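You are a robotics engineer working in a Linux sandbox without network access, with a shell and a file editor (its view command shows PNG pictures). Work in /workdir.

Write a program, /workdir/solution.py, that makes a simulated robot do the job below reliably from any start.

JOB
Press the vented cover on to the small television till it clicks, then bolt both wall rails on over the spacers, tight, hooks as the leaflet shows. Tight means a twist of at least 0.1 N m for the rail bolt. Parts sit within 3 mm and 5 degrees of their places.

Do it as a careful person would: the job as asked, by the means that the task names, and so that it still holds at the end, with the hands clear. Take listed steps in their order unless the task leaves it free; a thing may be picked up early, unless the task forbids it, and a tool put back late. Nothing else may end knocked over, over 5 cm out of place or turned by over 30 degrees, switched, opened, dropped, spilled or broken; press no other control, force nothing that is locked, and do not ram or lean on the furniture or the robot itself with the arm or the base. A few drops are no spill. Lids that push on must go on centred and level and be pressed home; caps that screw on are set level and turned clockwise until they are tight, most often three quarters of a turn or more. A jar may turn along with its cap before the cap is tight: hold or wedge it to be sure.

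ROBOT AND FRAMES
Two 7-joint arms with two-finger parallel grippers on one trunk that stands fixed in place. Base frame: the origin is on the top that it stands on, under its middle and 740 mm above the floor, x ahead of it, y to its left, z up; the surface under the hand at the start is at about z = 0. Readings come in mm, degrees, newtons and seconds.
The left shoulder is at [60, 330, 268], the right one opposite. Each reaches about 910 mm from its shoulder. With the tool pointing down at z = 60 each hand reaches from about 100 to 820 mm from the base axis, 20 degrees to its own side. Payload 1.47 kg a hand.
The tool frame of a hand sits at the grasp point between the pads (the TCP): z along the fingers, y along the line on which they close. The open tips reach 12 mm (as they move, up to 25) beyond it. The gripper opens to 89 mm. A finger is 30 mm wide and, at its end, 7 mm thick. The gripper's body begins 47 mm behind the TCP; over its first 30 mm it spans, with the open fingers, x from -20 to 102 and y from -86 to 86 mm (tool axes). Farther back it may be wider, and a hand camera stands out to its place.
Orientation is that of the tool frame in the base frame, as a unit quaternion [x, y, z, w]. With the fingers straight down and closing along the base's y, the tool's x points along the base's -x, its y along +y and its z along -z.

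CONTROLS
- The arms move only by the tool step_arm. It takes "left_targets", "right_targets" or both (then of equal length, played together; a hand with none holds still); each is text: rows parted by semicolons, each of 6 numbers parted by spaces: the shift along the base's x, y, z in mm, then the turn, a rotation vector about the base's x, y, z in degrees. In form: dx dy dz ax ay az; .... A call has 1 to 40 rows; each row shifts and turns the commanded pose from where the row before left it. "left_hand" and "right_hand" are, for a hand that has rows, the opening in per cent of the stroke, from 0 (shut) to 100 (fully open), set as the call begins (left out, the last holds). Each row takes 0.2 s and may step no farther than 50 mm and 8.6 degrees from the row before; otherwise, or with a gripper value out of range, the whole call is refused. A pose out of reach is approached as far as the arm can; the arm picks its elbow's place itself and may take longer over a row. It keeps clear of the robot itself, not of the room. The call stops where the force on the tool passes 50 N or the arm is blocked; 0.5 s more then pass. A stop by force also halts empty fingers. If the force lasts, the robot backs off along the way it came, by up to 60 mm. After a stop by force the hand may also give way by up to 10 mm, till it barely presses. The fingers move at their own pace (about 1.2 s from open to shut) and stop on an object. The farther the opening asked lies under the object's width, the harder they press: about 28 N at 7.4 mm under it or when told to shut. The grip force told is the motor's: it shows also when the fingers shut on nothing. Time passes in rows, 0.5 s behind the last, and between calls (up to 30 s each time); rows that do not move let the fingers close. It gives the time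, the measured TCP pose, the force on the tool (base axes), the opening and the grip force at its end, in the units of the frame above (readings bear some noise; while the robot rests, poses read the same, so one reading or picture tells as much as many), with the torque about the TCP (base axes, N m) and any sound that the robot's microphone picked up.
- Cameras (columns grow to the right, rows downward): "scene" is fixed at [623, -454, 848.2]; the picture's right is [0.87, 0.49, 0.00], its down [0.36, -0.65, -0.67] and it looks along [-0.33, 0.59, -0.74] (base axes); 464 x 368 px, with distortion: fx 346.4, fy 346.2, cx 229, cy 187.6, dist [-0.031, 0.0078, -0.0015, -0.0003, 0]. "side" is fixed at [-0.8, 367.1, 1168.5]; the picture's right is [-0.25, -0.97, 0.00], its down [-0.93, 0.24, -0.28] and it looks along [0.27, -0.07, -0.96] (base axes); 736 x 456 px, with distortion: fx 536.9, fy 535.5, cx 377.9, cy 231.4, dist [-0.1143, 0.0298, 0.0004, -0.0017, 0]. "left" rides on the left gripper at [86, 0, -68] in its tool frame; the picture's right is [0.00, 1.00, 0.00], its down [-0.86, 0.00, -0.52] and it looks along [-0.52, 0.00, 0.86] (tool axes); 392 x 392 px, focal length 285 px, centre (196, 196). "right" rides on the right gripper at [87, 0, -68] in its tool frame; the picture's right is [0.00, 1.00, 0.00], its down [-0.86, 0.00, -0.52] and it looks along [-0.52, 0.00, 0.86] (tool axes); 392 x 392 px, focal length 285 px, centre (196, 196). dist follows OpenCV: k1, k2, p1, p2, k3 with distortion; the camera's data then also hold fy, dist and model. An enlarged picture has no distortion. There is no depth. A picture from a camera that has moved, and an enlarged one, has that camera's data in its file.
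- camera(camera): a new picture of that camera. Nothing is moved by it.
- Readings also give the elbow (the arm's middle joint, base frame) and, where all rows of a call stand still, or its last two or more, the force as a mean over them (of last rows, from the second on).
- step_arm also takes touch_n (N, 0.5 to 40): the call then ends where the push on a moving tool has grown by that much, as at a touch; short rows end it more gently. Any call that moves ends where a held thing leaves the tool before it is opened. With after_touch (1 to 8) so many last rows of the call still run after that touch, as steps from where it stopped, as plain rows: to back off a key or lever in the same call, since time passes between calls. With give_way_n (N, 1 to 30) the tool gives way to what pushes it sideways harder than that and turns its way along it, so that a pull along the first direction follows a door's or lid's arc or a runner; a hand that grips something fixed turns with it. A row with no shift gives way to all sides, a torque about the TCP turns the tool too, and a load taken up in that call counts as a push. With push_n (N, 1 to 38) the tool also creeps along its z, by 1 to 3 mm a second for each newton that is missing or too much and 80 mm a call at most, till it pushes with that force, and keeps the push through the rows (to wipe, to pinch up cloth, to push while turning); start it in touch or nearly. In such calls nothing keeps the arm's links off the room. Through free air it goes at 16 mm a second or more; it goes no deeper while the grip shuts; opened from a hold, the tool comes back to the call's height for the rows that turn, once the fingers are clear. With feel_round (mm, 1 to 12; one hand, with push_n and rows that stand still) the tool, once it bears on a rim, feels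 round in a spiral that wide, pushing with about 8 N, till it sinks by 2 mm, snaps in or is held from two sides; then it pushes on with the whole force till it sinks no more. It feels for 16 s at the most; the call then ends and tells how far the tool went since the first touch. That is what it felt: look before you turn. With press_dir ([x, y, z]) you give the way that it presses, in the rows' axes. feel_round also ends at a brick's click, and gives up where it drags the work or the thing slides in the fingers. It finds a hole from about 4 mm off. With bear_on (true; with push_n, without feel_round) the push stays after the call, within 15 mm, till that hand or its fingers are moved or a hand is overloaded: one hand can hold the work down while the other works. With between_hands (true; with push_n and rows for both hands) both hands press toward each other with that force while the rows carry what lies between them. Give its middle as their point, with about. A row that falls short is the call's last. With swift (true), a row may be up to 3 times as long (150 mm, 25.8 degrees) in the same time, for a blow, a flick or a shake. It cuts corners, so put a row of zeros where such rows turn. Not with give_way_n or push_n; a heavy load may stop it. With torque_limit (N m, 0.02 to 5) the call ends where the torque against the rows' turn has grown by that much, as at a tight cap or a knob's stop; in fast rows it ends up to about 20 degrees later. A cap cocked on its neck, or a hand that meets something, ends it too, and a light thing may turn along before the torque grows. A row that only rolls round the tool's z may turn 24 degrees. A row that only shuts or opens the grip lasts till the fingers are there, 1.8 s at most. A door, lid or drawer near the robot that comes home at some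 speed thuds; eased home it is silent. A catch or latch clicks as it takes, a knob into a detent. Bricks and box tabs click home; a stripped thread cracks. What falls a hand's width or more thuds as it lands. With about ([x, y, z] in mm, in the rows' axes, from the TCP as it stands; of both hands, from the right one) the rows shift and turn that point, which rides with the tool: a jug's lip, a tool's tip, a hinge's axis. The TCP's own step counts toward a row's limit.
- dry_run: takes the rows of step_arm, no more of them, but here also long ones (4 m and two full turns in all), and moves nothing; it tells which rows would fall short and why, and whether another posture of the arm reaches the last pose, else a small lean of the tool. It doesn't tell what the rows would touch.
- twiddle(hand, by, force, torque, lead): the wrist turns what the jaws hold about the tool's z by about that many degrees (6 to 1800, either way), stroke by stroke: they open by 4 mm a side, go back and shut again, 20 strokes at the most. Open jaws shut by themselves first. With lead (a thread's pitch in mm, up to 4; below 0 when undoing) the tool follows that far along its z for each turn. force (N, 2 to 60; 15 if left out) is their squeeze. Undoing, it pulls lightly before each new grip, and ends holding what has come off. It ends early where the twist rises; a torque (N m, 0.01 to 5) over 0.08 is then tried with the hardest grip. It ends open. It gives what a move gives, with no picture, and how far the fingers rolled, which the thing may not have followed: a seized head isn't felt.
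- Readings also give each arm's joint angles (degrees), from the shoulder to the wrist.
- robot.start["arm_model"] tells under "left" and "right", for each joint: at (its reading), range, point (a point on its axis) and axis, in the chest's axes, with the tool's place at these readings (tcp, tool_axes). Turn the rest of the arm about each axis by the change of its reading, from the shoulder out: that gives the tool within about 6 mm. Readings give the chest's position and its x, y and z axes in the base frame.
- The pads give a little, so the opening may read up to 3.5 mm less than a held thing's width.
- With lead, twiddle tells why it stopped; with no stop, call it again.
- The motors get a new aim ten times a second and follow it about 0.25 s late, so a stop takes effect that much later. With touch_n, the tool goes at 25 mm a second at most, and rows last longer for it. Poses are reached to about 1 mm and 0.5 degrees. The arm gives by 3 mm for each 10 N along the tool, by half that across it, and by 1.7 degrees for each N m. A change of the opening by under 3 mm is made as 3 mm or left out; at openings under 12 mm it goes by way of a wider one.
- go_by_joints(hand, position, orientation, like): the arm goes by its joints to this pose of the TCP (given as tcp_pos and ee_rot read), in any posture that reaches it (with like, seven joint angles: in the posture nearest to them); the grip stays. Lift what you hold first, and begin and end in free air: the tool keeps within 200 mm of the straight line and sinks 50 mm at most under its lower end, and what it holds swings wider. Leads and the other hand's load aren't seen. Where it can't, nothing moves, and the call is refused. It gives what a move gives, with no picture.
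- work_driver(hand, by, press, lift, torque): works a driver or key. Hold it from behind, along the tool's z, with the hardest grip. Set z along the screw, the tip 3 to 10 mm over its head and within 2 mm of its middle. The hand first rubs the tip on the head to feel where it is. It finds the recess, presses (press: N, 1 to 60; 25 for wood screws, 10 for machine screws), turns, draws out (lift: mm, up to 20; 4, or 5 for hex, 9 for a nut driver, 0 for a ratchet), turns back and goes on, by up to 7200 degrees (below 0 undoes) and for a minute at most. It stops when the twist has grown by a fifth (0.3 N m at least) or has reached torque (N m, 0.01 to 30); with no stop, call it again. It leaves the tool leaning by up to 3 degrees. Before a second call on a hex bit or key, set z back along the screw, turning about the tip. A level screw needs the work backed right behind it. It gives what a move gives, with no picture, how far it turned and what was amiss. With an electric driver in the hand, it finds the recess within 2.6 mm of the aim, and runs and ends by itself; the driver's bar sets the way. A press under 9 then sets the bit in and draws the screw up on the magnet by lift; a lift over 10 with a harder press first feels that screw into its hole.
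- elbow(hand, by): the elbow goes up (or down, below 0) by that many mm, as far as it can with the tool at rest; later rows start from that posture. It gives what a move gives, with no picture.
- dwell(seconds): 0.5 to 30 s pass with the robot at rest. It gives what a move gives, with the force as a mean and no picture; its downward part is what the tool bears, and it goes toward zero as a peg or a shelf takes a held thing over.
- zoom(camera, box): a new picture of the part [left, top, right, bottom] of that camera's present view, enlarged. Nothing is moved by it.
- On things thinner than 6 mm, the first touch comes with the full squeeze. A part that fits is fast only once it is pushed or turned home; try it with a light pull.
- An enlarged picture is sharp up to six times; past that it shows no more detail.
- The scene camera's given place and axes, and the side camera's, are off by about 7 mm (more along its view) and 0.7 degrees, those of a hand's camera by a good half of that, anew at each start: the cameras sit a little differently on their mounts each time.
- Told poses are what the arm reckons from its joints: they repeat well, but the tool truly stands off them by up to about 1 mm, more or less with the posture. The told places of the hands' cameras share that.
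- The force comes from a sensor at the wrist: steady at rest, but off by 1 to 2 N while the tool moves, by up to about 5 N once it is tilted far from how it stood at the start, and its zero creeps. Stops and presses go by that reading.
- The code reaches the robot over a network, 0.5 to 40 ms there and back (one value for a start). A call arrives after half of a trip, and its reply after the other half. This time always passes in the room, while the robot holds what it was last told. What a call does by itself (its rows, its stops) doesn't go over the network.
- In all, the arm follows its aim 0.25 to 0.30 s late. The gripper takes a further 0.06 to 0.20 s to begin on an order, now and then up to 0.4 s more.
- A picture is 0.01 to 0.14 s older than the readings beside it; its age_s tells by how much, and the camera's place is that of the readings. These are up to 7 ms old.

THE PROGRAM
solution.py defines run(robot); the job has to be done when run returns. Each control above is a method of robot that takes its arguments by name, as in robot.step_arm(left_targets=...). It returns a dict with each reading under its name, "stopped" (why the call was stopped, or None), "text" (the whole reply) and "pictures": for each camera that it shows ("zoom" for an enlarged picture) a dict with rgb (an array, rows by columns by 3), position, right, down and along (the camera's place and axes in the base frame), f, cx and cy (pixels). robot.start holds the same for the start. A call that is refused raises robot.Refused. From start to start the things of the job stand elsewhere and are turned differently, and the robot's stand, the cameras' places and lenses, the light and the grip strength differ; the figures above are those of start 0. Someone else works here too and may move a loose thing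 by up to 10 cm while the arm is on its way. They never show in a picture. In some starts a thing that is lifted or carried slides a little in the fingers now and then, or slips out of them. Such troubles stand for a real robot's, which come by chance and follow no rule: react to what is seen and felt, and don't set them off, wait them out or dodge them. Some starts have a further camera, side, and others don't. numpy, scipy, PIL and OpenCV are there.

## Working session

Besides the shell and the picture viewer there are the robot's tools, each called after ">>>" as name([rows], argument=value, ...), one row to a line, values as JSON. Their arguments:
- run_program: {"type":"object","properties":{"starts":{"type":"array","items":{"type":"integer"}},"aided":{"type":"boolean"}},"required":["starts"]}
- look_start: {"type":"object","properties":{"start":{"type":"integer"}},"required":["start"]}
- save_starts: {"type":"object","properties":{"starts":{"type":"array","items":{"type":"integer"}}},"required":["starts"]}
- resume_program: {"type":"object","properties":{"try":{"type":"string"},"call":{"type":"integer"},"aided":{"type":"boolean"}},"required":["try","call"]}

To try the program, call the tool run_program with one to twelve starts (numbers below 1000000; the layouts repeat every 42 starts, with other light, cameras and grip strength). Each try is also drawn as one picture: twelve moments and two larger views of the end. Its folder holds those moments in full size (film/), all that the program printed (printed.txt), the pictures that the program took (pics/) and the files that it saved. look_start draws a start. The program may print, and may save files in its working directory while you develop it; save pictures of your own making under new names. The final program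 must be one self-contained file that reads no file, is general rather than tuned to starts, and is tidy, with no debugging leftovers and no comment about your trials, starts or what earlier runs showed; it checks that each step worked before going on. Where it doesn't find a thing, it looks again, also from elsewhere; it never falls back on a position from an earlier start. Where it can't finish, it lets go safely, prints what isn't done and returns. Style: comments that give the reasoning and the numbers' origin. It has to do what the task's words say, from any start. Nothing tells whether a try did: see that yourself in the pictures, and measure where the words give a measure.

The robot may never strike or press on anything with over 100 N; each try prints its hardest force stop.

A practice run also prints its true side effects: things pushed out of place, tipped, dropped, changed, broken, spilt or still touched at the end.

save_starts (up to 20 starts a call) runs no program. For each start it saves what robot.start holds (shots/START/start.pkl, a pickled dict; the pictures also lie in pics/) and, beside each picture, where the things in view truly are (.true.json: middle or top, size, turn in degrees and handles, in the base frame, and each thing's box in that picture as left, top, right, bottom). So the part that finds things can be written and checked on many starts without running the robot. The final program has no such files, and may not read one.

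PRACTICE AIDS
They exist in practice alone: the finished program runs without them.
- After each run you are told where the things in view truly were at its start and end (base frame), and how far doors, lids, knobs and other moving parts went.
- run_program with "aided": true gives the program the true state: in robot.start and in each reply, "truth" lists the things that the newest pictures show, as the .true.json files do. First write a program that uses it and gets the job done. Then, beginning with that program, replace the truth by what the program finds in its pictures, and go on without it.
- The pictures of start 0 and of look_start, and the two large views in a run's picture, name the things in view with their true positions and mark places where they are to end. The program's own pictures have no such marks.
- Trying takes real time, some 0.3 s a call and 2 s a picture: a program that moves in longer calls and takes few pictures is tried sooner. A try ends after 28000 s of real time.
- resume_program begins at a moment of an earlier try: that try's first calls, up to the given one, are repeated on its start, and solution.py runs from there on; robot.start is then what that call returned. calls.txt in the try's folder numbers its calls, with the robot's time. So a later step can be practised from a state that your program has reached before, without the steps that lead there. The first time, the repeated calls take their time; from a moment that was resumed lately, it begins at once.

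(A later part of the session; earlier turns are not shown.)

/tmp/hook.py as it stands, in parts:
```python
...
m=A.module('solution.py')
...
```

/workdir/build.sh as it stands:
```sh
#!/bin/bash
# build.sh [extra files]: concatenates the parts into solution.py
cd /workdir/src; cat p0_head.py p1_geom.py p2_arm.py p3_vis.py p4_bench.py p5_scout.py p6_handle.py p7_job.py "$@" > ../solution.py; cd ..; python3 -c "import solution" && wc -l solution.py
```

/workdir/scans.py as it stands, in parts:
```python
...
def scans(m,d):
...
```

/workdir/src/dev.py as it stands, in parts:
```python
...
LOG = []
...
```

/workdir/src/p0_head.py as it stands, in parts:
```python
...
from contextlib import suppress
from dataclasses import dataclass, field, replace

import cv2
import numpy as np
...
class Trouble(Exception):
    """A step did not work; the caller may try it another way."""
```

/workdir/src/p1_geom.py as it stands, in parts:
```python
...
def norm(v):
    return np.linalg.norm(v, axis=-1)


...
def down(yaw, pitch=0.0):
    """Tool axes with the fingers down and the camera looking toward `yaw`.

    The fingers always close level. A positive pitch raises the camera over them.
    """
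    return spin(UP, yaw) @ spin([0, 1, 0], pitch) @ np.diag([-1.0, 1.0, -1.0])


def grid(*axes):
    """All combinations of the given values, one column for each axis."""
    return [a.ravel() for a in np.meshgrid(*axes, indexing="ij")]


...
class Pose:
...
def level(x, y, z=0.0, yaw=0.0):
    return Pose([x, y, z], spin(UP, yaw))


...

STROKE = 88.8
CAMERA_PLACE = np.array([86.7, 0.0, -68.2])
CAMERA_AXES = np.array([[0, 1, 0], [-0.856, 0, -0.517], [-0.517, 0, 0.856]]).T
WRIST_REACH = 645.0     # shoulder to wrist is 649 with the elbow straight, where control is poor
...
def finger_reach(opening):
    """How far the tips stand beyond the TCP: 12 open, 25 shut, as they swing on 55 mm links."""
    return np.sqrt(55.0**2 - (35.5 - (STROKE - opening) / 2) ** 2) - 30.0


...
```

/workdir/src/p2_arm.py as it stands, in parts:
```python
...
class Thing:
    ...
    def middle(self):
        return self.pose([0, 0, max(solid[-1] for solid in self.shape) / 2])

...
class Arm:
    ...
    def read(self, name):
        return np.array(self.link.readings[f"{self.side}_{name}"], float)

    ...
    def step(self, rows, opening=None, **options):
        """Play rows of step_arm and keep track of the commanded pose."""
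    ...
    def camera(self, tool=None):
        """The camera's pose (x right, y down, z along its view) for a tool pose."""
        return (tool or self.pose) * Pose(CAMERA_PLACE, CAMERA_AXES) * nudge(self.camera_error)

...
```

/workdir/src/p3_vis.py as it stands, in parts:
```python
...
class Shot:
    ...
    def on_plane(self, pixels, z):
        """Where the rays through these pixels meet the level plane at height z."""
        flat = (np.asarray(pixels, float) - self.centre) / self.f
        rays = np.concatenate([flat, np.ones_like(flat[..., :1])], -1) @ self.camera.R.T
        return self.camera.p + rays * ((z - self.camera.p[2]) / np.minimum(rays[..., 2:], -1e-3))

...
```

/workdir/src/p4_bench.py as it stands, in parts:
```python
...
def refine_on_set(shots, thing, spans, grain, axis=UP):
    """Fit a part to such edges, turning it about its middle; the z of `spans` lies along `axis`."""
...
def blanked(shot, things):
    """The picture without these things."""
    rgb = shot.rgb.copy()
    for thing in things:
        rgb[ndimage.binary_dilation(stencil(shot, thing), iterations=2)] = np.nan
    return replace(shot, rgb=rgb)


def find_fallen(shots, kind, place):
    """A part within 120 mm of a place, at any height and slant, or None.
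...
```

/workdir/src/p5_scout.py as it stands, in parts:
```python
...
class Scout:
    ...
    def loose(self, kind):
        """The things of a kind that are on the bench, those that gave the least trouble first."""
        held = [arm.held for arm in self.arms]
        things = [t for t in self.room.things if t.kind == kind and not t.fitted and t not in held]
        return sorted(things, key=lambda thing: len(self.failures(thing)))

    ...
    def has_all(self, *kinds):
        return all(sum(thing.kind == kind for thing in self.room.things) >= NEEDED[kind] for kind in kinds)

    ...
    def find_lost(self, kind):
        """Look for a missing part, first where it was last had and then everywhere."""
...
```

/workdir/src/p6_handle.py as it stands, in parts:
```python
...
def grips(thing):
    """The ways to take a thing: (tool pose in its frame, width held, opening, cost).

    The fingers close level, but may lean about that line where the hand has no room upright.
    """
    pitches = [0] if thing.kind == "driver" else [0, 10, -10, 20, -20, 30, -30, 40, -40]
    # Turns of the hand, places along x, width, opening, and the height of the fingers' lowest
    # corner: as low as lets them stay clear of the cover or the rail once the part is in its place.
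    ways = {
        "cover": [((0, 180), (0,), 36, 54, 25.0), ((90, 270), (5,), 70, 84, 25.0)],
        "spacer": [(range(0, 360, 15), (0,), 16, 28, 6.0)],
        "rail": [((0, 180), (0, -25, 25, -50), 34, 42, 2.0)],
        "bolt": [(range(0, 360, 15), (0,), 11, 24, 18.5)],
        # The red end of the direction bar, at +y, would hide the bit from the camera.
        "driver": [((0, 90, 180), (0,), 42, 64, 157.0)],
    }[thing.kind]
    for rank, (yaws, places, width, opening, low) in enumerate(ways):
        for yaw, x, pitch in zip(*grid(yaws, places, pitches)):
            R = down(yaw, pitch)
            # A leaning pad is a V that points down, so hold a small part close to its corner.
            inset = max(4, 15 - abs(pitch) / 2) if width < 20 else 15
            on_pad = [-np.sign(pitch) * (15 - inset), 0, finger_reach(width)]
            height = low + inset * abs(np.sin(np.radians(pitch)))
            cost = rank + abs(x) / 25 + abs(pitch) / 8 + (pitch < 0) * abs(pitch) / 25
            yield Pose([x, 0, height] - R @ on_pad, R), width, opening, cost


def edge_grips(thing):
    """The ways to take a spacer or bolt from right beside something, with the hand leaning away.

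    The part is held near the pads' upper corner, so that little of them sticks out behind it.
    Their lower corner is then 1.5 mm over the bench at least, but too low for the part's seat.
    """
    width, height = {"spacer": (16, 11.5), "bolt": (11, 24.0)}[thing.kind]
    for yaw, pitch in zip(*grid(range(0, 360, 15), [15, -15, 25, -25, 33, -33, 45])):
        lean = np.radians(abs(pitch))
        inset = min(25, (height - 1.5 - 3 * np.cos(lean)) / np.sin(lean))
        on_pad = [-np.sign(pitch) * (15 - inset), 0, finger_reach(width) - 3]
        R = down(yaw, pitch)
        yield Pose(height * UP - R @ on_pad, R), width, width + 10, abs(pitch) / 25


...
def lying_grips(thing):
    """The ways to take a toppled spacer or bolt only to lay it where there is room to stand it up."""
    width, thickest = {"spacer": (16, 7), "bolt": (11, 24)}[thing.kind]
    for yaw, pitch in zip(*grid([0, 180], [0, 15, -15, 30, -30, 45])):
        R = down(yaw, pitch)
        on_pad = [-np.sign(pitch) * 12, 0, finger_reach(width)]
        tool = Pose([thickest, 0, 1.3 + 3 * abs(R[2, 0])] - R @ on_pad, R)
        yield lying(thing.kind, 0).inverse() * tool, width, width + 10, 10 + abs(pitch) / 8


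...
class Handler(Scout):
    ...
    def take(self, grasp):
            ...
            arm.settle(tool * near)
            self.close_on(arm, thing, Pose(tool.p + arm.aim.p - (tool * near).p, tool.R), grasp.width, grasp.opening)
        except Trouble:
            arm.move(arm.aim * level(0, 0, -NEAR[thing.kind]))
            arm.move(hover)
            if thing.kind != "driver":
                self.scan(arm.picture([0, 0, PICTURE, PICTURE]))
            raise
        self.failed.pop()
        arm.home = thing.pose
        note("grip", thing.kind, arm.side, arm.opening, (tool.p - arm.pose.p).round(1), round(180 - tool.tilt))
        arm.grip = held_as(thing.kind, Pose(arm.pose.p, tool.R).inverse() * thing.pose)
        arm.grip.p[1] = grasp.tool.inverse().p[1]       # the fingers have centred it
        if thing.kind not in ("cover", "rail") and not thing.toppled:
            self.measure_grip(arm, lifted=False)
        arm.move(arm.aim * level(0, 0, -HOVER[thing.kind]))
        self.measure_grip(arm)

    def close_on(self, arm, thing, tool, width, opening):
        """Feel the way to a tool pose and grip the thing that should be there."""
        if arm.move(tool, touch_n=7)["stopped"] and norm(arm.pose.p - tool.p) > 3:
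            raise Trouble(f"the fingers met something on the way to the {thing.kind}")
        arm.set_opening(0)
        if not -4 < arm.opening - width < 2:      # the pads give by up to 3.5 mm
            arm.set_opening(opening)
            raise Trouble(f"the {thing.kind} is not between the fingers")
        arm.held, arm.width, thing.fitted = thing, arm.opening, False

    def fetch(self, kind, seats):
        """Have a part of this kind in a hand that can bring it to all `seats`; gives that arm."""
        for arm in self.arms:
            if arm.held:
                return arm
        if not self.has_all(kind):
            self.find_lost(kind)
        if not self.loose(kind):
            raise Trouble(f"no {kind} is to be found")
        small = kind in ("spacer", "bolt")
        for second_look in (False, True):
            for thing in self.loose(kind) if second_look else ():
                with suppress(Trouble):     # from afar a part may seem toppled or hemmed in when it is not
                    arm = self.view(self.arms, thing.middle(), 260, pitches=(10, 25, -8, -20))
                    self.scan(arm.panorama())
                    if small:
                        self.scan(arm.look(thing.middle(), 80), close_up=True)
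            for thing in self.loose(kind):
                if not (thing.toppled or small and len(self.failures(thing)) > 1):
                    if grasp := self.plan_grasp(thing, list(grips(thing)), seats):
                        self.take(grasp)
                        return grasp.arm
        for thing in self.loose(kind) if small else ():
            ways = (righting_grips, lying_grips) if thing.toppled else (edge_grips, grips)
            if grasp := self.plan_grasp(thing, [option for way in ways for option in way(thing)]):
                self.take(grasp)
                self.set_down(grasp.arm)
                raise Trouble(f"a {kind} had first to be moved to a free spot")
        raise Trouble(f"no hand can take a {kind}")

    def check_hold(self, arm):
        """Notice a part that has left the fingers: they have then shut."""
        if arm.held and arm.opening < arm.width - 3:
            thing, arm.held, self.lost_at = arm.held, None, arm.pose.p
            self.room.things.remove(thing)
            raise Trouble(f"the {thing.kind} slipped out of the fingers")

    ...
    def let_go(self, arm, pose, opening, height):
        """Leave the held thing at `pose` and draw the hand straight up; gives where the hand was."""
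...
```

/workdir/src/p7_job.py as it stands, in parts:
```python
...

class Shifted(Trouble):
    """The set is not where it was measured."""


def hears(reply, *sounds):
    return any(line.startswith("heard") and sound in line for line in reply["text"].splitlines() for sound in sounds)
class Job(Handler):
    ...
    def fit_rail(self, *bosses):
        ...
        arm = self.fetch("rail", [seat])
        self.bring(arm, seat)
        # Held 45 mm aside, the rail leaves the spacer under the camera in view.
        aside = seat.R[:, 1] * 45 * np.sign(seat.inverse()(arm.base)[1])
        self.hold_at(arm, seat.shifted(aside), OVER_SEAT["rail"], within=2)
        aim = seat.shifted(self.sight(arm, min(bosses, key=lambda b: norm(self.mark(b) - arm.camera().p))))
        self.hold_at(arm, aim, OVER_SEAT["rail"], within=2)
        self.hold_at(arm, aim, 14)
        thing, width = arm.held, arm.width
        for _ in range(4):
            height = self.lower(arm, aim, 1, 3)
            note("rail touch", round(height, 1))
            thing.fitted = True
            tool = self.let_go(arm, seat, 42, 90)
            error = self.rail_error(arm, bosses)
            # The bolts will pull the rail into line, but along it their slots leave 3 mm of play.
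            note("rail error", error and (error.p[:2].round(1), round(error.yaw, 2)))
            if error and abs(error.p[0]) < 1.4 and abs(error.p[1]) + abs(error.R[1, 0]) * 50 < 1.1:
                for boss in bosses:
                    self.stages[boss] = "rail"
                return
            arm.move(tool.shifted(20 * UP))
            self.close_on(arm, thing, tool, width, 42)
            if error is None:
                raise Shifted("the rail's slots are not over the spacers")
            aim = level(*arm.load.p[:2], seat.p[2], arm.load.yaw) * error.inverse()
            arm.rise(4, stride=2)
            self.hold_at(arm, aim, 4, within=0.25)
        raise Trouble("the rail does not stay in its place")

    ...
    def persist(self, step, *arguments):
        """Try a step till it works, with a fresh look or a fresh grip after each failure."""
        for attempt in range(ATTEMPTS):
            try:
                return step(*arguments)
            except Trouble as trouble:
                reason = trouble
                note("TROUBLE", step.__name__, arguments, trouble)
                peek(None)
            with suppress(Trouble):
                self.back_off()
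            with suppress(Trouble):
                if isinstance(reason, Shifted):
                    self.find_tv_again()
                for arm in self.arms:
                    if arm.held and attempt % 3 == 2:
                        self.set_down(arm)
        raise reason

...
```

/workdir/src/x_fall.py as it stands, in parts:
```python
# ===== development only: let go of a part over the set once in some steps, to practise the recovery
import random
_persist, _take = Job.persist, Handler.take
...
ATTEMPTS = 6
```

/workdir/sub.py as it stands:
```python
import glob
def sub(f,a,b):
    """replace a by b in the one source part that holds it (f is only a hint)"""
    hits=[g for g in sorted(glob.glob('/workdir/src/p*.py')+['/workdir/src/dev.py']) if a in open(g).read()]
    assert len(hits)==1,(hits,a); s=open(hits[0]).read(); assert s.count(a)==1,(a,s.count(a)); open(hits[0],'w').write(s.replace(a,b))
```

>>> run_program(starts=[213,215,216,217], aided=true)

```text
start 213: the program ran to its end; ended at 448 s after 426 calls; force stops 0; side effects: none; picture: runs/033_start213/film.png
truly, at the start (base frame, mm): rail spacer middle [438.0, 248.0, 7.0], turned 95.0 degrees; rail spacer middle [330.0, 202.0, 7.0], turned 22.0 degrees; rail spacer middle [379.0, 316.0, 7.0], turned 42.0 degrees; rail spacer middle [543.0, 353.0, 7.0], turned 90.0 degrees; short wall rail middle [316.0, -484.0, 13.0], turned -87.0 degrees; short wall rail middle [357.0, -546.0, 13.0], turned 86.0 degrees; vented cover middle [192.0, 155.0, 19.0], turned 18.0 degrees; rail bolt middle [165.0, -531.0, 13.0], turned -178.0 degrees; rail bolt middle [447.0, -442.0, 13.0], turned -117.0 degrees; rail bolt middle [410.0, -601.0, 13.0], turned -112.0 degrees;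 rail bolt middle [460.0, -608.0, 13.0], turned -19.0 degrees; small television middle [357.0, -190.0, 33.0], turned -90.0 degrees; electric cross screwdriver middle [527.0, -541.0, 159.0], turned -100.0 degrees; way bar (green end pushed in: it drives in; red: o middle [523.0, -540.0, 108.0], slid to 5.0 (shut -5.0, open 5.0); leaflet middle [631.0, -190.0, 133.0], turned -90.0 degrees; electric cross screwdriver shaft middle [528.0, -541.0, 55.0], turned to 0.0 degrees (shut 0.0, open 360.0)
truly, at the end (base frame, mm): rail spacer middle [300.0, -241.0, 62.0], turned 94.0 degrees; rail spacer middle [400.0, -140.0, 62.0], turned 6.0 degrees; rail spacer middle [401.0, -239.0, 62.0], turned -21.0 degrees; rail spacer middle [300.0, -140.0, 62.0], turned 79.0 degrees; short wall rail middle [351.0, -140.0, 82.0], turned -90.0 degrees; short wall rail middle [336.0, -294.0, 54.0], turned 90.0 degrees; vented cover middle [350.0, -190.0, 56.0], turned -90.0 degrees; rail bolt middle [165.0, -531.0, 13.0], turned -178.0 degrees; rail bolt middle [447.0, -442.0, 13.0], turned -117.0 degrees; rail bolt middle [410.0, -601.0, 13.0], turned -112.0 degrees; rail bolt middle [460.0, -608.0, 13.0], turned -19.0 degrees; coin middle [170.0, 592.0, 209.0], turned -90.0 degrees
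truly, parts that move: way bar (green end pushed in: it drives in; red: o slides from -5 (shut) to 5 (open) mm: 5 at the start, 5 to 5 on the way, 5 at the end; electric cross screwdriver shaft turns from 0 (shut) to 360 (open) degrees: 0 at the start, 0 to 0 on the way, 0 at the end
82 TROUBLE fit_cover () the cover slipped out of the fingers
142 TROUBLE fit_spacer (0,) the spacer slipped out of the fingers
229 TROUBLE fit_spacer (2,) the spacer slipped out of the fingers
312 TROUBLE fit_rail (2, 3) the rail slipped out of the fingers
367 TROUBLE fit_rail (0, 1) no hand can take a rail
372 TROUBLE fit_rail (0, 1) no hand can take a rail
377 TROUBLE fit_rail (0, 1) no hand can take a rail
382 TROUBLE fit_rail (0, 1) no hand can take a rail
387 TROUBLE fit_rail (0, 1) no hand can take a rail
392 TROUBLE fit_rail (0, 1) no hand can take a rail
Stopped, as no hand can take a rail. Not done: lay the right rail, put in bolt 1, put in bolt 2, put in bolt 3, put in bolt 4, tighten bolt 1, tighten bolt 2, tighten bolt 3, tighten bolt 4, put the driver back
calls 394 cpu 96

start 215: the program ran to its end; ended at 337 s after 333 calls; force stops 0; side effects: none; picture: runs/033_start215/film.png
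truly, at the start (base frame, mm): rail spacer middle [387.0, 661.0, 7.0], turned -140.0 degrees; rail spacer middle [473.0, 513.0, 7.0], turned 98.0 degrees; rail spacer middle [328.0, 728.0, 7.0], turned -126.0 degrees; rail spacer middle [406.0, 504.0, 7.0], turned -6.0 degrees; short wall rail middle [63.0, -154.0, 13.0], turned 9.0 degrees; short wall rail middle [146.0, 83.0, 13.0], turned 15.0 degrees; vented cover middle [267.0, 601.0, 19.0], turned -99.0 degrees; rail bolt middle [366.0, -271.0, 13.0], turned -158.0 degrees; electric cross screwdriver middle [429.0, -122.0, 159.0], turned -63.0 degrees; way bar (green end pushed in: it drives in; red: o middle [425.0, -124.0, 108.0], slid to 5.0 (shut -5.0, open 5.0); electric cross screwdriver shaft middle [430.0, -121.0, 55.0], turned to 0.0 degrees (shut 0.0, open 360.0); tool block middle [430.0, -121.0, 35.0], turned -63.0 degrees; leaflet middle [631.0, 210.0, 133.0], turned -90.0 degrees; small television middle [357.0, 210.0, 33.0], turned -90.0 degrees; cross screwdriver middle [612.0, 557.0, 15.0], turned -57.0 degrees
truly, at the end (base frame, mm): rail spacer middle [300.0, 160.0, 62.0], turned 49.0 degrees; rail spacer middle [400.0, 159.0, 62.0], turned 38.0 degrees; rail spacer middle [279.0, 317.0, 43.0], turned -145.0 degrees; rail spacer middle [300.0, 260.0, 62.0], turned -11.0 degrees; short wall rail middle [63.0, -154.0, 13.0], turned 9.0 degrees; short wall rail middle [146.0, 83.0, 13.0], turned 15.0 degrees; vented cover middle [350.0, 210.0, 56.0], turned -90.0 degrees; rail bolt middle [366.0, -271.0, 13.0], turned -158.0 degrees; rail bolt middle [340.0, -165.0, 13.0], turned -49.0 degrees; rail bolt middle [274.0, -139.0, 13.0], turned -54.0 degrees
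truly, parts that move: way bar (green end pushed in: it drives in; red: o slides from -5 (shut) to 5 (open) mm: 5 at the start, 5 to 5 on the way, 5 at the end; electric cross screwdriver shaft turns from 0 (shut) to 360 (open) degrees: 0 at the start, 0 to 0 on the way, 0 at the end
74 TROUBLE fit_cover () the cover slipped out of the fingers
135 TROUBLE fit_spacer (0,) the spacer slipped out of the fingers
226 TROUBLE fit_spacer (2,) the spacer slipped out of the fingers
276 TROUBLE fit_spacer (3,) no hand can take a spacer
282 TROUBLE fit_spacer (3,) no hand can take a spacer
288 TROUBLE fit_spacer (3,) no hand can take a spacer
294 TROUBLE fit_spacer (3,) no hand can take a spacer
300 TROUBLE fit_spacer (3,) no hand can take a spacer
306 TROUBLE fit_spacer (3,) no hand can take a spacer
Stopped, as no hand can take a spacer. Not done: set spacer 4, lay the left rail, lay the right rail, put in bolt 1, put in bolt 2, put in bolt 3, put in bolt 4, tighten bolt 1, tighten bolt 2, tighten bolt 3, tighten bolt 4, put the driver back
calls 308 cpu 72

start 216: the program ran to its end; ended at 1160 s after 777 calls; force stops 0; side effects: none; picture: runs/033_start216/film.png
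truly, at the start (base frame, mm): rail spacer middle [342.0, 402.0, 7.0], turned -116.0 degrees; rail spacer middle [433.0, 428.0, 7.0], turned 116.0 degrees; rail spacer middle [196.0, 388.0, 7.0], turned 175.0 degrees; rail spacer middle [127.0, 269.0, 7.0], turned -129.0 degrees; short wall rail middle [302.0, -189.0, 13.0], turned -92.0 degrees; short wall rail middle [432.0, -412.0, 13.0], turned -71.0 degrees; vented cover middle [274.0, 550.0, 19.0], turned -62.0 degrees; electric cross screwdriver middle [538.0, -242.0, 159.0], turned -65.0 degrees; leaflet middle [631.0, 110.0, 133.0], turned -90.0 degrees; small television middle [357.0, 110.0, 33.0], turned -90.0 degrees; tool block middle [539.0, -242.0, 35.0], turned -65.0 degrees; cross screwdriver middle [575.0, 459.0, 15.0], turned -68.0 degrees
truly, at the end (base frame, mm): rail spacer middle [342.0, 402.0, 7.0], turned -116.0 degrees; rail spacer middle [433.0, 428.0, 7.0], turned 116.0 degrees; rail spacer middle [196.0, 388.0, 7.0], turned 175.0 degrees; rail spacer middle [127.0, 269.0, 7.0], turned -129.0 degrees; short wall rail middle [302.0, -189.0, 13.0], turned -92.0 degrees; short wall rail middle [432.0, -412.0, 13.0], turned -71.0 degrees; vented cover middle [228.0, 182.0, 52.0], turned -92.0 degrees; rail bolt middle [209.0, -399.0, 13.0], turned 138.0 degrees; rail bolt middle [364.0, -243.0, 13.0], turned -122.0 degrees; rail bolt middle [397.0, -285.0, 13.0], turned -10.0 degrees; rail bolt middle [129.0, -49.0, 13.0], turned -146.0 degrees; coin middle [170.0, 892.0, 209.0], turned -90.0 degrees; coin middle [120.0, 902.0, 209.0], turned -90.0 degrees
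truly, parts that move: way bar (green end pushed in: it drives in; red: o slides from -5 (shut) to 5 (open) mm: 5 at the start, 5 to 5 on the way, 5 at the end
84 TROUBLE fit_cover () the cover slipped out of the fingers
221 TROUBLE fit_cover () no cover is to be found
357 TROUBLE fit_cover () no cover is to be found
494 TROUBLE fit_cover () no cover is to be found
630 TROUBLE fit_cover () no cover is to be found
767 TROUBLE fit_cover () no cover is to be found
Stopped, as no cover is to be found. Not done: press the cover on, set spacer 1, set spacer 2, set spacer 3, set spacer 4, lay the left rail, lay the right rail, put in bolt 1, put in bolt 2, put in bolt 3, put in bolt 4, tighten bolt 1, tighten bolt 2, tighten bolt 3, tighten bolt 4, put the driver back
calls 770 cpu 774

start 217: the program ran to its end; ended at 1841 s after 1417 calls; force stops 0; side effects: none; picture: runs/033_start217/film.png
truly, at the start (base frame, mm): rail spacer middle [308.0, 701.0, 7.0], turned -52.0 degrees; rail spacer middle [390.0, 476.0, 7.0], turned -38.0 degrees; rail spacer middle [400.0, 595.0, 7.0], turned -77.0 degrees; rail spacer middle [458.0, 568.0, 7.0], turned -77.0 degrees; short wall rail middle [306.0, -89.0, 13.0], turned -91.0 degrees; short wall rail middle [332.0, -154.0, 13.0], turned 98.0 degrees; vented cover middle [177.0, 546.0, 19.0], turned 83.0 degrees; rail bolt middle [57.0, -49.0, 13.0], turned -158.0 degrees; rail bolt middle [527.0, -238.0, 13.0], turned -45.0 degrees; rail bolt middle [162.0, -106.0, 13.0], turned -130.0 degrees; rail bolt middle [322.0, -304.0, 13.0], turned -133.0 degrees; electric cross screwdriver middle [522.0, -132.0, 159.0], turned -60.0 degrees; way bar (green end pushed in: it drives in; red: o middle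 [518.0, -134.0, 108.0], slid to 5.0 (shut -5.0, open 5.0); electric cross screwdriver shaft middle [523.0, -131.0, 55.0], turned to 0.0 degrees (shut 0.0, open 360.0); tool block middle [523.0, -131.0, 35.0], turned -60.0 degrees; coin middle [120.0, 1002.0, 209.0], turned -90.0 degrees
truly, at the end (base frame, mm): rail spacer middle [400.0, 260.0, 62.0], turned -39.0 degrees; rail spacer middle [400.0, 160.0, 62.0], turned -23.0 degrees; rail spacer middle [300.0, 160.0, 62.0], turned -122.0 degrees; rail spacer middle [300.0, 261.0, 62.0], turned -122.0 degrees; short wall rail middle [351.0, 261.0, 82.0], turned -90.0 degrees; short wall rail middle [295.0, 77.0, 38.0], turned -84.0 degrees; vented cover middle [350.0, 210.0, 56.0], turned -90.0 degrees; rail bolt middle [57.0, -49.0, 13.0], turned -158.0 degrees; rail bolt middle [527.0, -238.0, 13.0], turned -45.0 degrees; rail bolt middle [162.0, -106.0, 13.0], turned -130.0 degrees; rail bolt middle [322.0, -304.0, 13.0], turned -133.0 degrees
truly, parts that move: way bar (green end pushed in: it drives in; red: o slides from -5 (shut) to 5 (open) mm: 5 at the start, 5 to 5 on the way, 5 at the end; electric cross screwdriver shaft turns from 0 (shut) to 360 (open) degrees: 0 at the start, 0 to 0 on the way, 0 at the end
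79 TROUBLE fit_cover () the cover slipped out of the fingers
136 TROUBLE fit_spacer (0,) the spacer slipped out of the fingers
168 TROUBLE fit_spacer (0,) the spacer has been moved
231 TROUBLE fit_spacer (2,) the spacer slipped out of the fingers
301 TROUBLE fit_spacer (3,) a spacer had first to be moved to a free spot
308 TROUBLE fit_spacer (3,) the spacer is not where it was
337 TROUBLE fit_spacer (3,) a spacer had first to be moved to a free spot
377 TROUBLE fit_rail (2, 3) the rail slipped out of the fingers
693 TROUBLE fit_rail (0, 1) no rail is to be found
830 TROUBLE fit_rail (0, 1) no rail is to be found
967 TROUBLE fit_rail (0, 1) no rail is to be found
1105 TROUBLE fit_rail (0, 1) no rail is to be found
1242 TROUBLE fit_rail (0, 1) no rail is to be found
1376 TROUBLE fit_rail (0, 1) no rail is to be found
Stopped, as no rail is to be found. Not done: lay the right rail, put in bolt 1, put in bolt 2, put in bolt 3, put in bolt 4, tighten bolt 1, tighten bolt 2, tighten bolt 3, tighten bolt 4, put the driver back
calls 1377 cpu 1007
```

```bash
cd /workdir; for r in 213 215 216 217; do echo "== $r"; grep -E "DROP|fallen|TROUBLE" runs/033_start$r/notes.txt | cut -c1-110 | head -32; grep " truth" runs/033_start$r/notes.txt | python3 -c "
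import sys
last=None
for l in sys.stdin:
    T=eval(l.split('truth',1)[1]); x=[t for t in T if t[0][-4:] in('acer','over','rail','bolt') and (t[3]>2 or t[1][2] not in (7,13,19,62,82,56))]
    if x!=last: print('   T',l.split()[0],x)
    last=x"; done
```

```text
== 213
80 DROP cover [ 41. 234. 147.]
82 TROUBLE fit_cover () the cover slipped out of the fingers
103 fallen cover 0.89 [393.5  46.6  47.8] -147 14
140 DROP spacer [ 82. 149. 104.]
142 TROUBLE fit_spacer (0,) the spacer slipped out of the fingers
165 fallen spacer 0.98 [435.1 -45.6  43.9] 90 0
165 fallen spacer 0.76 [435.  -45.7  44.4] 8 83
227 DROP spacer [ 58. 156. 104.]
229 TROUBLE fit_spacer (2,) the spacer slipped out of the fingers
250 fallen spacer 0.94 [409.5 -42.8  44. ] 90 0
250 fallen spacer 0.62 [409.6 -42.5  44.9] 82 82
310 DROP rail [-18. -87. 140.]
312 TROUBLE fit_rail (2, 3) the rail slipped out of the fingers
333 fallen rail 0.77 [ 336.1 -293.6   53.5] -90 5
367 TROUBLE fit_rail (0, 1) no hand can take a rail
372 TROUBLE fit_rail (0, 1) no hand can take a rail
377 TROUBLE fit_rail (0, 1) no hand can take a rail
382 TROUBLE fit_rail (0, 1) no hand can take a rail
387 TROUBLE fit_rail (0, 1) no hand can take a rail
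392 TROUBLE fit_rail (0, 1) no hand can take a rail
   T 82 [('ed cover', [394.0, 46.0, 46.0], 33.0, 14)]
   T 142 [('l spacer', [435.0, -45.0, 43.0], 93.0, 0)]
   T 229 [('l spacer', [409.0, -42.0, 43.0], 36.0, 0), ('l spacer', [435.0, -45.0, 43.0], 93.0, 0)]
   T 312 [('all rail', [336.0, -294.0, 54.0], 90.0, 6)]
== 215
72 DROP cover [-117.   72.  151.]
74 TROUBLE fit_cover () the cover slipped out of the fingers
96 fallen cover 0.93 [210.5 280.9  48.9] 85 21
133 DROP spacer [-86. 142. 104.]
135 TROUBLE fit_spacer (0,) the spacer slipped out of the fingers
159 fallen spacer 0.52 [279.1 316.   44.3] 90 0
159 fallen spacer 0.79 [279.  315.9  44.4] 35 92
224 DROP spacer [-52. 177. 104.]
226 TROUBLE fit_spacer (2,) the spacer slipped out of the fingers
249 fallen spacer 0.88 [299.6 378.5  43.8] 90 0
249 fallen spacer 0.65 [299.6 378.1  44.9] 60 85
276 TROUBLE fit_spacer (3,) no hand can take a spacer
282 TROUBLE fit_spacer (3,) no hand can take a spacer
288 TROUBLE fit_spacer (3,) no hand can take a spacer
294 TROUBLE fit_spacer (3,) no hand can take a spacer
300 TROUBLE fit_spacer (3,) no hand can take a spacer
306 TROUBLE fit_spacer (3,) no hand can take a spacer
   T 74 [('ed cover', [211.0, 281.0, 47.0], -94.0, 21)]
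   T 135 [('l spacer', [279.0, 317.0, 43.0], -145.0, 90)]
   T 226 [('l spacer', [279.0, 317.0, 43.0], -145.0, 90), ('l spacer', [300.0, 379.0, 43.0], 5.0, 0)]
   T 276 [('l spacer', [279.0, 317.0, 43.0], -145.0, 90)]
== 216
82 DROP cover [-85.  96. 150.]
84 TROUBLE fit_cover () the cover slipped out of the fingers
105 fallen cover 0.46 [232.9 180.7  41.3] 89 15
105 fallen cover 0.33 [307.1 104.7  38.1] -170 4
105 fallen cover 0.26 [314.4 263.1  33.4] 5 18
148 fallen cover 0.49 [355.9 115.2  37.6] -1 7
148 fallen cover 0.25 [430.  260.8  63.5] 3 8
148 fallen cover 0.27 [229.2 287.3  38.1] 94 14
192 fallen cover 0.36 [371.5  89.3  36.2] 14 7
192 fallen cover 0.21 [ 295.1 -100.7   54.7] 98 19
192 fallen cover 0.26 [459.8 -21.3  85.7] -69 15
221 TROUBLE fit_cover () no cover is to be found
241 fallen cover 0.44 [233.4 183.2  43.1] 90 16
241 fallen cover 0.35 [305.7 103.   32.6] -166 22
241 fallen cover 0.2 [314.6 260.5  42. ] -6 33
284 fallen cover 0.41 [355.1 113.   33.4] 1 9
284 fallen cover 0.28 [430.2 261.4  62. ] 2 7
284 fallen cover 0.24 [209.2 294.4  14.7] 68 3
328 fallen cover 0.38 [371.8  88.7  37. ] 14 6
328 fallen cover 0.21 [ 295.2 -101.1   53.8] 99 20
328 fallen cover 0.24 [459.6 -24.7  87.1] -66 16
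357 TROUBLE fit_cover () no cover is to be found
378 fallen cover 0.53 [233.2 179.5  44.2] 87 17
378 fallen cover 0.36 [391.5 113.8  42.5] 11 11
378 fallen cover 0.22 [308.8 242.3  87. ] -5 25
421 fallen cover 0.44 [354.1 112.1  32.4] 1 9
421 fallen cover 0.25 [429.6 259.9  64.2] 3 9
421 fallen cover 0.2 [237.4 206.6  37.2] -27 4
465 fallen cover 0.37 [330.6 103.3  40.7] -167 7
465 fallen cover 0.23 [314.3 -83.5  39.5] 133 8
465 fallen cover 0.37 [466.8 -37.7  27. ] -91 27
494 TROUBLE fit_cover () no cover is to be found
   T 84 [('ed cover', [228.0, 182.0, 52.0], -92.0, 26)]
== 217
77 DROP cover [ 13. 104. 149.]
79 TROUBLE fit_cover () the cover slipped out of the fingers
100 fallen cover 0.95 [365.  307.8  60.8] -119 1
134 DROP spacer [-32. 166. 104.]
136 TROUBLE fit_spacer (0,) the spacer slipped out of the fingers
159 fallen spacer 0.67 [325.9 364.   45. ] 90 0
159 fallen spacer 0.71 [324.  363.7  45.3] 22 84
168 TROUBLE fit_spacer (0,) the spacer has been moved
229 DROP spacer [ 60. 196. 104.]
231 TROUBLE fit_spacer (2,) the spacer slipped out of the fingers
255 fallen spacer 0.87 [411.8 372.8  42.8] 90 0
255 fallen spacer 0.59 [412.8 372.8  46.7] 114 78
301 TROUBLE fit_spacer (3,) a spacer had first to be moved to a free spot
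308 TROUBLE fit_spacer (3,) the spacer is not where it was
337 TROUBLE fit_spacer (3,) a spacer had first to be moved to a free spot
375 DROP rail [-54. -93. 141.]
377 TROUBLE fit_rail (2, 3) the rail slipped out of the fingers
400 fallen rail 0.4 [253.8 149.1  46.9] 152 21
400 fallen rail 0.24 [283.   55.5  20.6] -42 18
400 fallen rail 0.35 [225.9 280.5  19.1] 4 28
444 fallen rail 0.44 [329.9 426.2  43.4] -90 3
444 fallen rail 0.38 [296.3 213.6  82.6] -13 17
444 fallen rail 0.34 [469.1 217.7  45. ] -137 17
489 fallen rail 0.37 [252.9 148.9  44.6] 152 18
489 fallen rail 0.42 [396.4  -6.4  28.9] 91 15
489 fallen rail 0.31 [442.4 142.6  66.9] 51 9
577 fallen rail 0.46 [321.6  -8.9  38.9] -90 12
577 fallen rail 0.4 [347.1 122.8  43.5] -85 11
577 fallen rail 0.24 [225.1 128.6  21.7] 127 25
621 fallen rail 0.48 [312.4 435.2   4.9] -91 11
621 fallen rail 0.28 [350.8 313.5  55.2] -91 30
621 fallen rail 0.3 [461.2 227.6  74.5] -38 17
   T 79 [('ed cover', [364.0, 307.0, 60.0], 61.0, 1)]
   T 136 [('l spacer', [323.0, 363.0, 45.0], -73.0, 18)]
   T 231 [('l spacer', [323.0, 363.0, 45.0], -73.0, 18), ('l spacer', [411.0, 372.0, 43.0], -78.0, 0)]
   T 301 [('l spacer', [324.0, 571.0, 7.0], -104.0, 90)]
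   T 337 []
   T 377 [('l spacer', [400.0, 260.0, 62.0], -39.0, 180), ('all rail', [295.0, 77.0, 38.0], -84.0, 177)]
```

```bash
cd /workdir
cat > /tmp/fal.py <<'EOF'
import sys,warnings,time; sys.path.insert(0,'/tmp'); sys.path.insert(0,'/workdir'); warnings.simplefilter('ignore')
from hook import *
def cases(d):
    L=[l.split() for l in open(d+'/notes.txt')]; out=[]; want=None
    for w in L:
        if w[1]=='DROP': want=w[2]
        if w[1]=='fallen' and want: out.append((d,int(w[0]),want)); want=None
    return out
def go(c):
    d,n,kind=c
    S=[(k,shot,room,T) for k,shot,room,T in scans(m,d) if shot.rgb.shape[0]>400 and n-25<k<=n][-3:]
    shots=[s[1] for s in S]; room=S[0][2]
    cam=shots[0].camera; place=shots[0].on_plane(shots[0].centre,35)
    T=[t for s in S for t in s[3] if t['kind']==kind]
    tr=min([t for t in T if t['centre'][2] not in (7,13,19,62,82,56)] or T,key=lambda t:m.norm(t['centre']-place))
    known=[m.Thing(kind,m.level(*t['centre'][:2],t['centre'][2]-{'spacer':7,'rail':13,'bolt':13,'cover':19}[kind],t['yaw']+90)) for t in T if t['centre']!=tr['centre']]
    m.LOG.clear(); t0=time.time(); f=m.find_fallen([m.blanked(s,known) for s in shots],kind,place)
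    return f"{d[-12:]} {n} {kind} true {tr['centre']} {tr['yaw']} {tr['tilt']} {time.time()-t0:.0f}s {'FOUND' if f else 'none'}\n"+'\n'.join('      '+' '.join(map(str,l[2:])) for l in m.LOG if l[0]=='fallen')
if __name__=='__main__':
    from multiprocessing import Pool
    C=[c for d in sys.argv[2:] for c in cases(d) if c[2] in sys.argv[1]]
    with Pool(2) as p: print('\n'.join(p.map(go,C,1)))
EOF
cat > /tmp/e.py <<'EOF'
from sub import sub
sub('', '''            thing, _ = refine_on_set(shots, thing, [0, 0, 45, 30, 30, 0], grain, above.camera.p - thing.middle())
            thing, _ = refine_on_set(shots, thing, [grain, grain, grain, 5, 5, 5], grain)
''', '''            for _ in range(2):
                thing, _ = refine_on_set(shots, thing, [0, 0, 45, 30, 30, 0], grain, above.camera.p - thing.middle())
                thing, _ = refine_on_set(shots, thing, [2 * grain, 2 * grain, 2 * grain, 5, 5, 5], grain)
''')
EOF
PYTHONPATH=/workdir python3 /tmp/e.py; ./build.sh dev.py; time python3 /tmp/fal.py cover,rail runs/033_start21[356]
```

```text
2134 solution.py
033_start213 103 cover true [394.0, 46.0, 46.0] 33.0 14 16s FOUND
      0.89 [393.5  46.6  47.8] -147 14
033_start213 333 rail true [336.0, -294.0, 54.0] 90.0 6 15s FOUND
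      0.77 [ 336.1 -293.6   53.5] -90 5
033_start215 96 cover true [211.0, 281.0, 47.0] -94.0 21 16s FOUND
      0.93 [210.5 280.8  48.9] 85 21
033_start216 105 cover true [228.0, 182.0, 52.0] -92.0 26 16s FOUND
      0.92 [227.8 181.2  52.4] 88 26
real	0m34.341s
user	1m3.759s
sys	0m1.962s
```

```bash
cd /workdir; cat > /tmp/e.py <<'EOF'
from sub import sub
sub('', "from dataclasses import dataclass, field, replace\n", "from dataclasses import dataclass, field, replace\nfrom itertools import product\n")
s=open('src/p6_handle.py').read()
a=s.index('    # Turns of the hand, places along x'); b=s.index('def edge_grips')
s=s[:a]+'''    # Turns of the hand, places in x and in y, width, opening, the height of the fingers' lowest
    # corner (as low as lets them stay clear of the cover or the rail at the part's seat) and cost.
    ways = {
        "cover": [((0, 180), [0], [0], 36, 54, 25.0, 0), ((90, 270), [5], [0], 70, 84, 25.0, 1)],
        "spacer": [(range(0, 360, 15), [0], [0], 16, 28, 6.0, 0)],
        # A rail that lies right beside something can still be taken by its other wall.
        "rail": [((0, 180), [0, -25, 25, -50], [0], 34, 42, 2.0, 0), ((0, 180), [0], [-16, 16], 2, 16, 3.5, 5)],
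        "bolt": [(range(0, 360, 15), [0], [0], 11, 24, 18.5, 0)],
        # The red end of the direction bar, at +y, would hide the bit from the camera.
        "driver": [((0, 90, 180), [0], [0], 42, 64, 157.0, 0)],
    }[thing.kind]
    for yaws, xs, ys, width, opening, low, cost in ways:
        for yaw, x, y, pitch in product(yaws, xs, ys, pitches):
            R = down(yaw, pitch)
            # A leaning pad is a V that points down, so hold a small part close to its corner.
            inset = max(4, 15 - abs(pitch) / 2) if thing.small else 15
            on_pad = [-np.sign(pitch) * (15 - inset), 0, finger_reach(width)]
            height = low + inset * abs(np.sin(np.radians(pitch)))
            awkward = abs(x) / 25 + abs(pitch) / 8 + (pitch < 0) * abs(pitch) / 25
            yield Pose([x, y, height] - R @ on_pad, R), width, opening, cost + awkward


'''+s[b:]
s=s.replace("in zip(*grid(range(0, 360, 15), [15, -15, 25, -25, 33, -33, 45])):","in product(range(0, 360, 15), [15, -15, 25, -25, 33, -33, 45]):")
s=s.replace("in zip(*grid([0, 180], [0, 15, -15, 30, -30, 45])):","in product([0, 180], [0, 15, -15, 30, -30, 45]):")
open('src/p6_handle.py','w').write(s)
sub('', "        if not -4 < arm.opening - width < 2:      # the pads give by up to 3.5 mm", "        if not max(width - 4, SHUT) < arm.opening < width + 2:      # the pads give by up to 3.5 mm")
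sub('', "arm.held and arm.opening < arm.width - 3:", "arm.held and arm.opening < max(arm.width - 3, SHUT):")
sub('', "STROKE = 88.8\n", "STROKE = 88.8\nSHUT = 0.5              # an opening under this has nothing in it\n")
sub('', '''        thing, width = arm.held, arm.width
        for _ in range(4):''', '''        thing, width, opening = arm.held, arm.width, max(arm.width + 8, 16)
        for _ in range(4):''')
sub('', "self.let_go(arm, seat, 42, 90)", "self.let_go(arm, seat, opening, 90)")
sub('', "self.close_on(arm, thing, tool, width, 42)", "self.close_on(arm, thing, tool, width, opening)")
sub('', '''        self.failed.pop()
        arm.home = thing.pose
''', '''        self.failed.pop()
        arm.home, self.lost_at = thing.pose, None
''')
sub('', '''        if not self.has_all(kind):
            self.find_lost(kind)
        if not self.loose(kind):
            raise Trouble(f"no {kind} is to be found")
''', '''        if not self.loose(kind) or self.lost_at is not None and not self.has_all(kind):
            self.find_lost(kind)
        if not self.loose(kind):
            raise Missing(f"no {kind} is to be found")
''')
sub('', '''class Shifted(Trouble):
    """The set is not where it was measured."""


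''', '')
sub('', '''    """A step did not work; the caller may try it another way."""
''', '''    """A step did not work; the caller may try it another way."""


class Shifted(Trouble):
    """The set is not where it was measured."""


class Missing(Trouble):
    """A part has been looked for everywhere in vain."""
''')
sub('', '''        for attempt in range(ATTEMPTS):
            try:
                return step(*arguments)
            except Trouble as trouble:
                reason = trouble
''', '''        reason = None
        for attempt in range(ATTEMPTS):
            try:
                return step(*arguments)
            except Trouble as trouble:
                if isinstance(trouble, Missing) and isinstance(reason, Missing):
                    raise
                reason = trouble
''')
EOF
PYTHONPATH=/workdir python3 /tmp/e.py; cat > src/x_wall.py <<'EOF'
# ===== development only: rails by one wall only; bolts dropped over the set
_grips = grips
def grips(thing):
    return [g for g in _grips(thing) if thing.kind != 'rail' or g[1] < 5]
EOF
sed -i "s/^    self.drop = .*/    self.drop = name in FALLS and (name in ('fit_cover', 'fit_rail') or a[0] in (0, 2))/; s/^import random/import random\nFALLS = ('fit_cover', 'fit_rail', 'fit_spacer', 'fit_bolt')/" src/x_fall.py; echo "FALLS = ('fit_bolt',)" >> src/x_wall.py; ./build.sh dev.py x_fall.py x_wall.py
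```

```text
2175 solution.py
```

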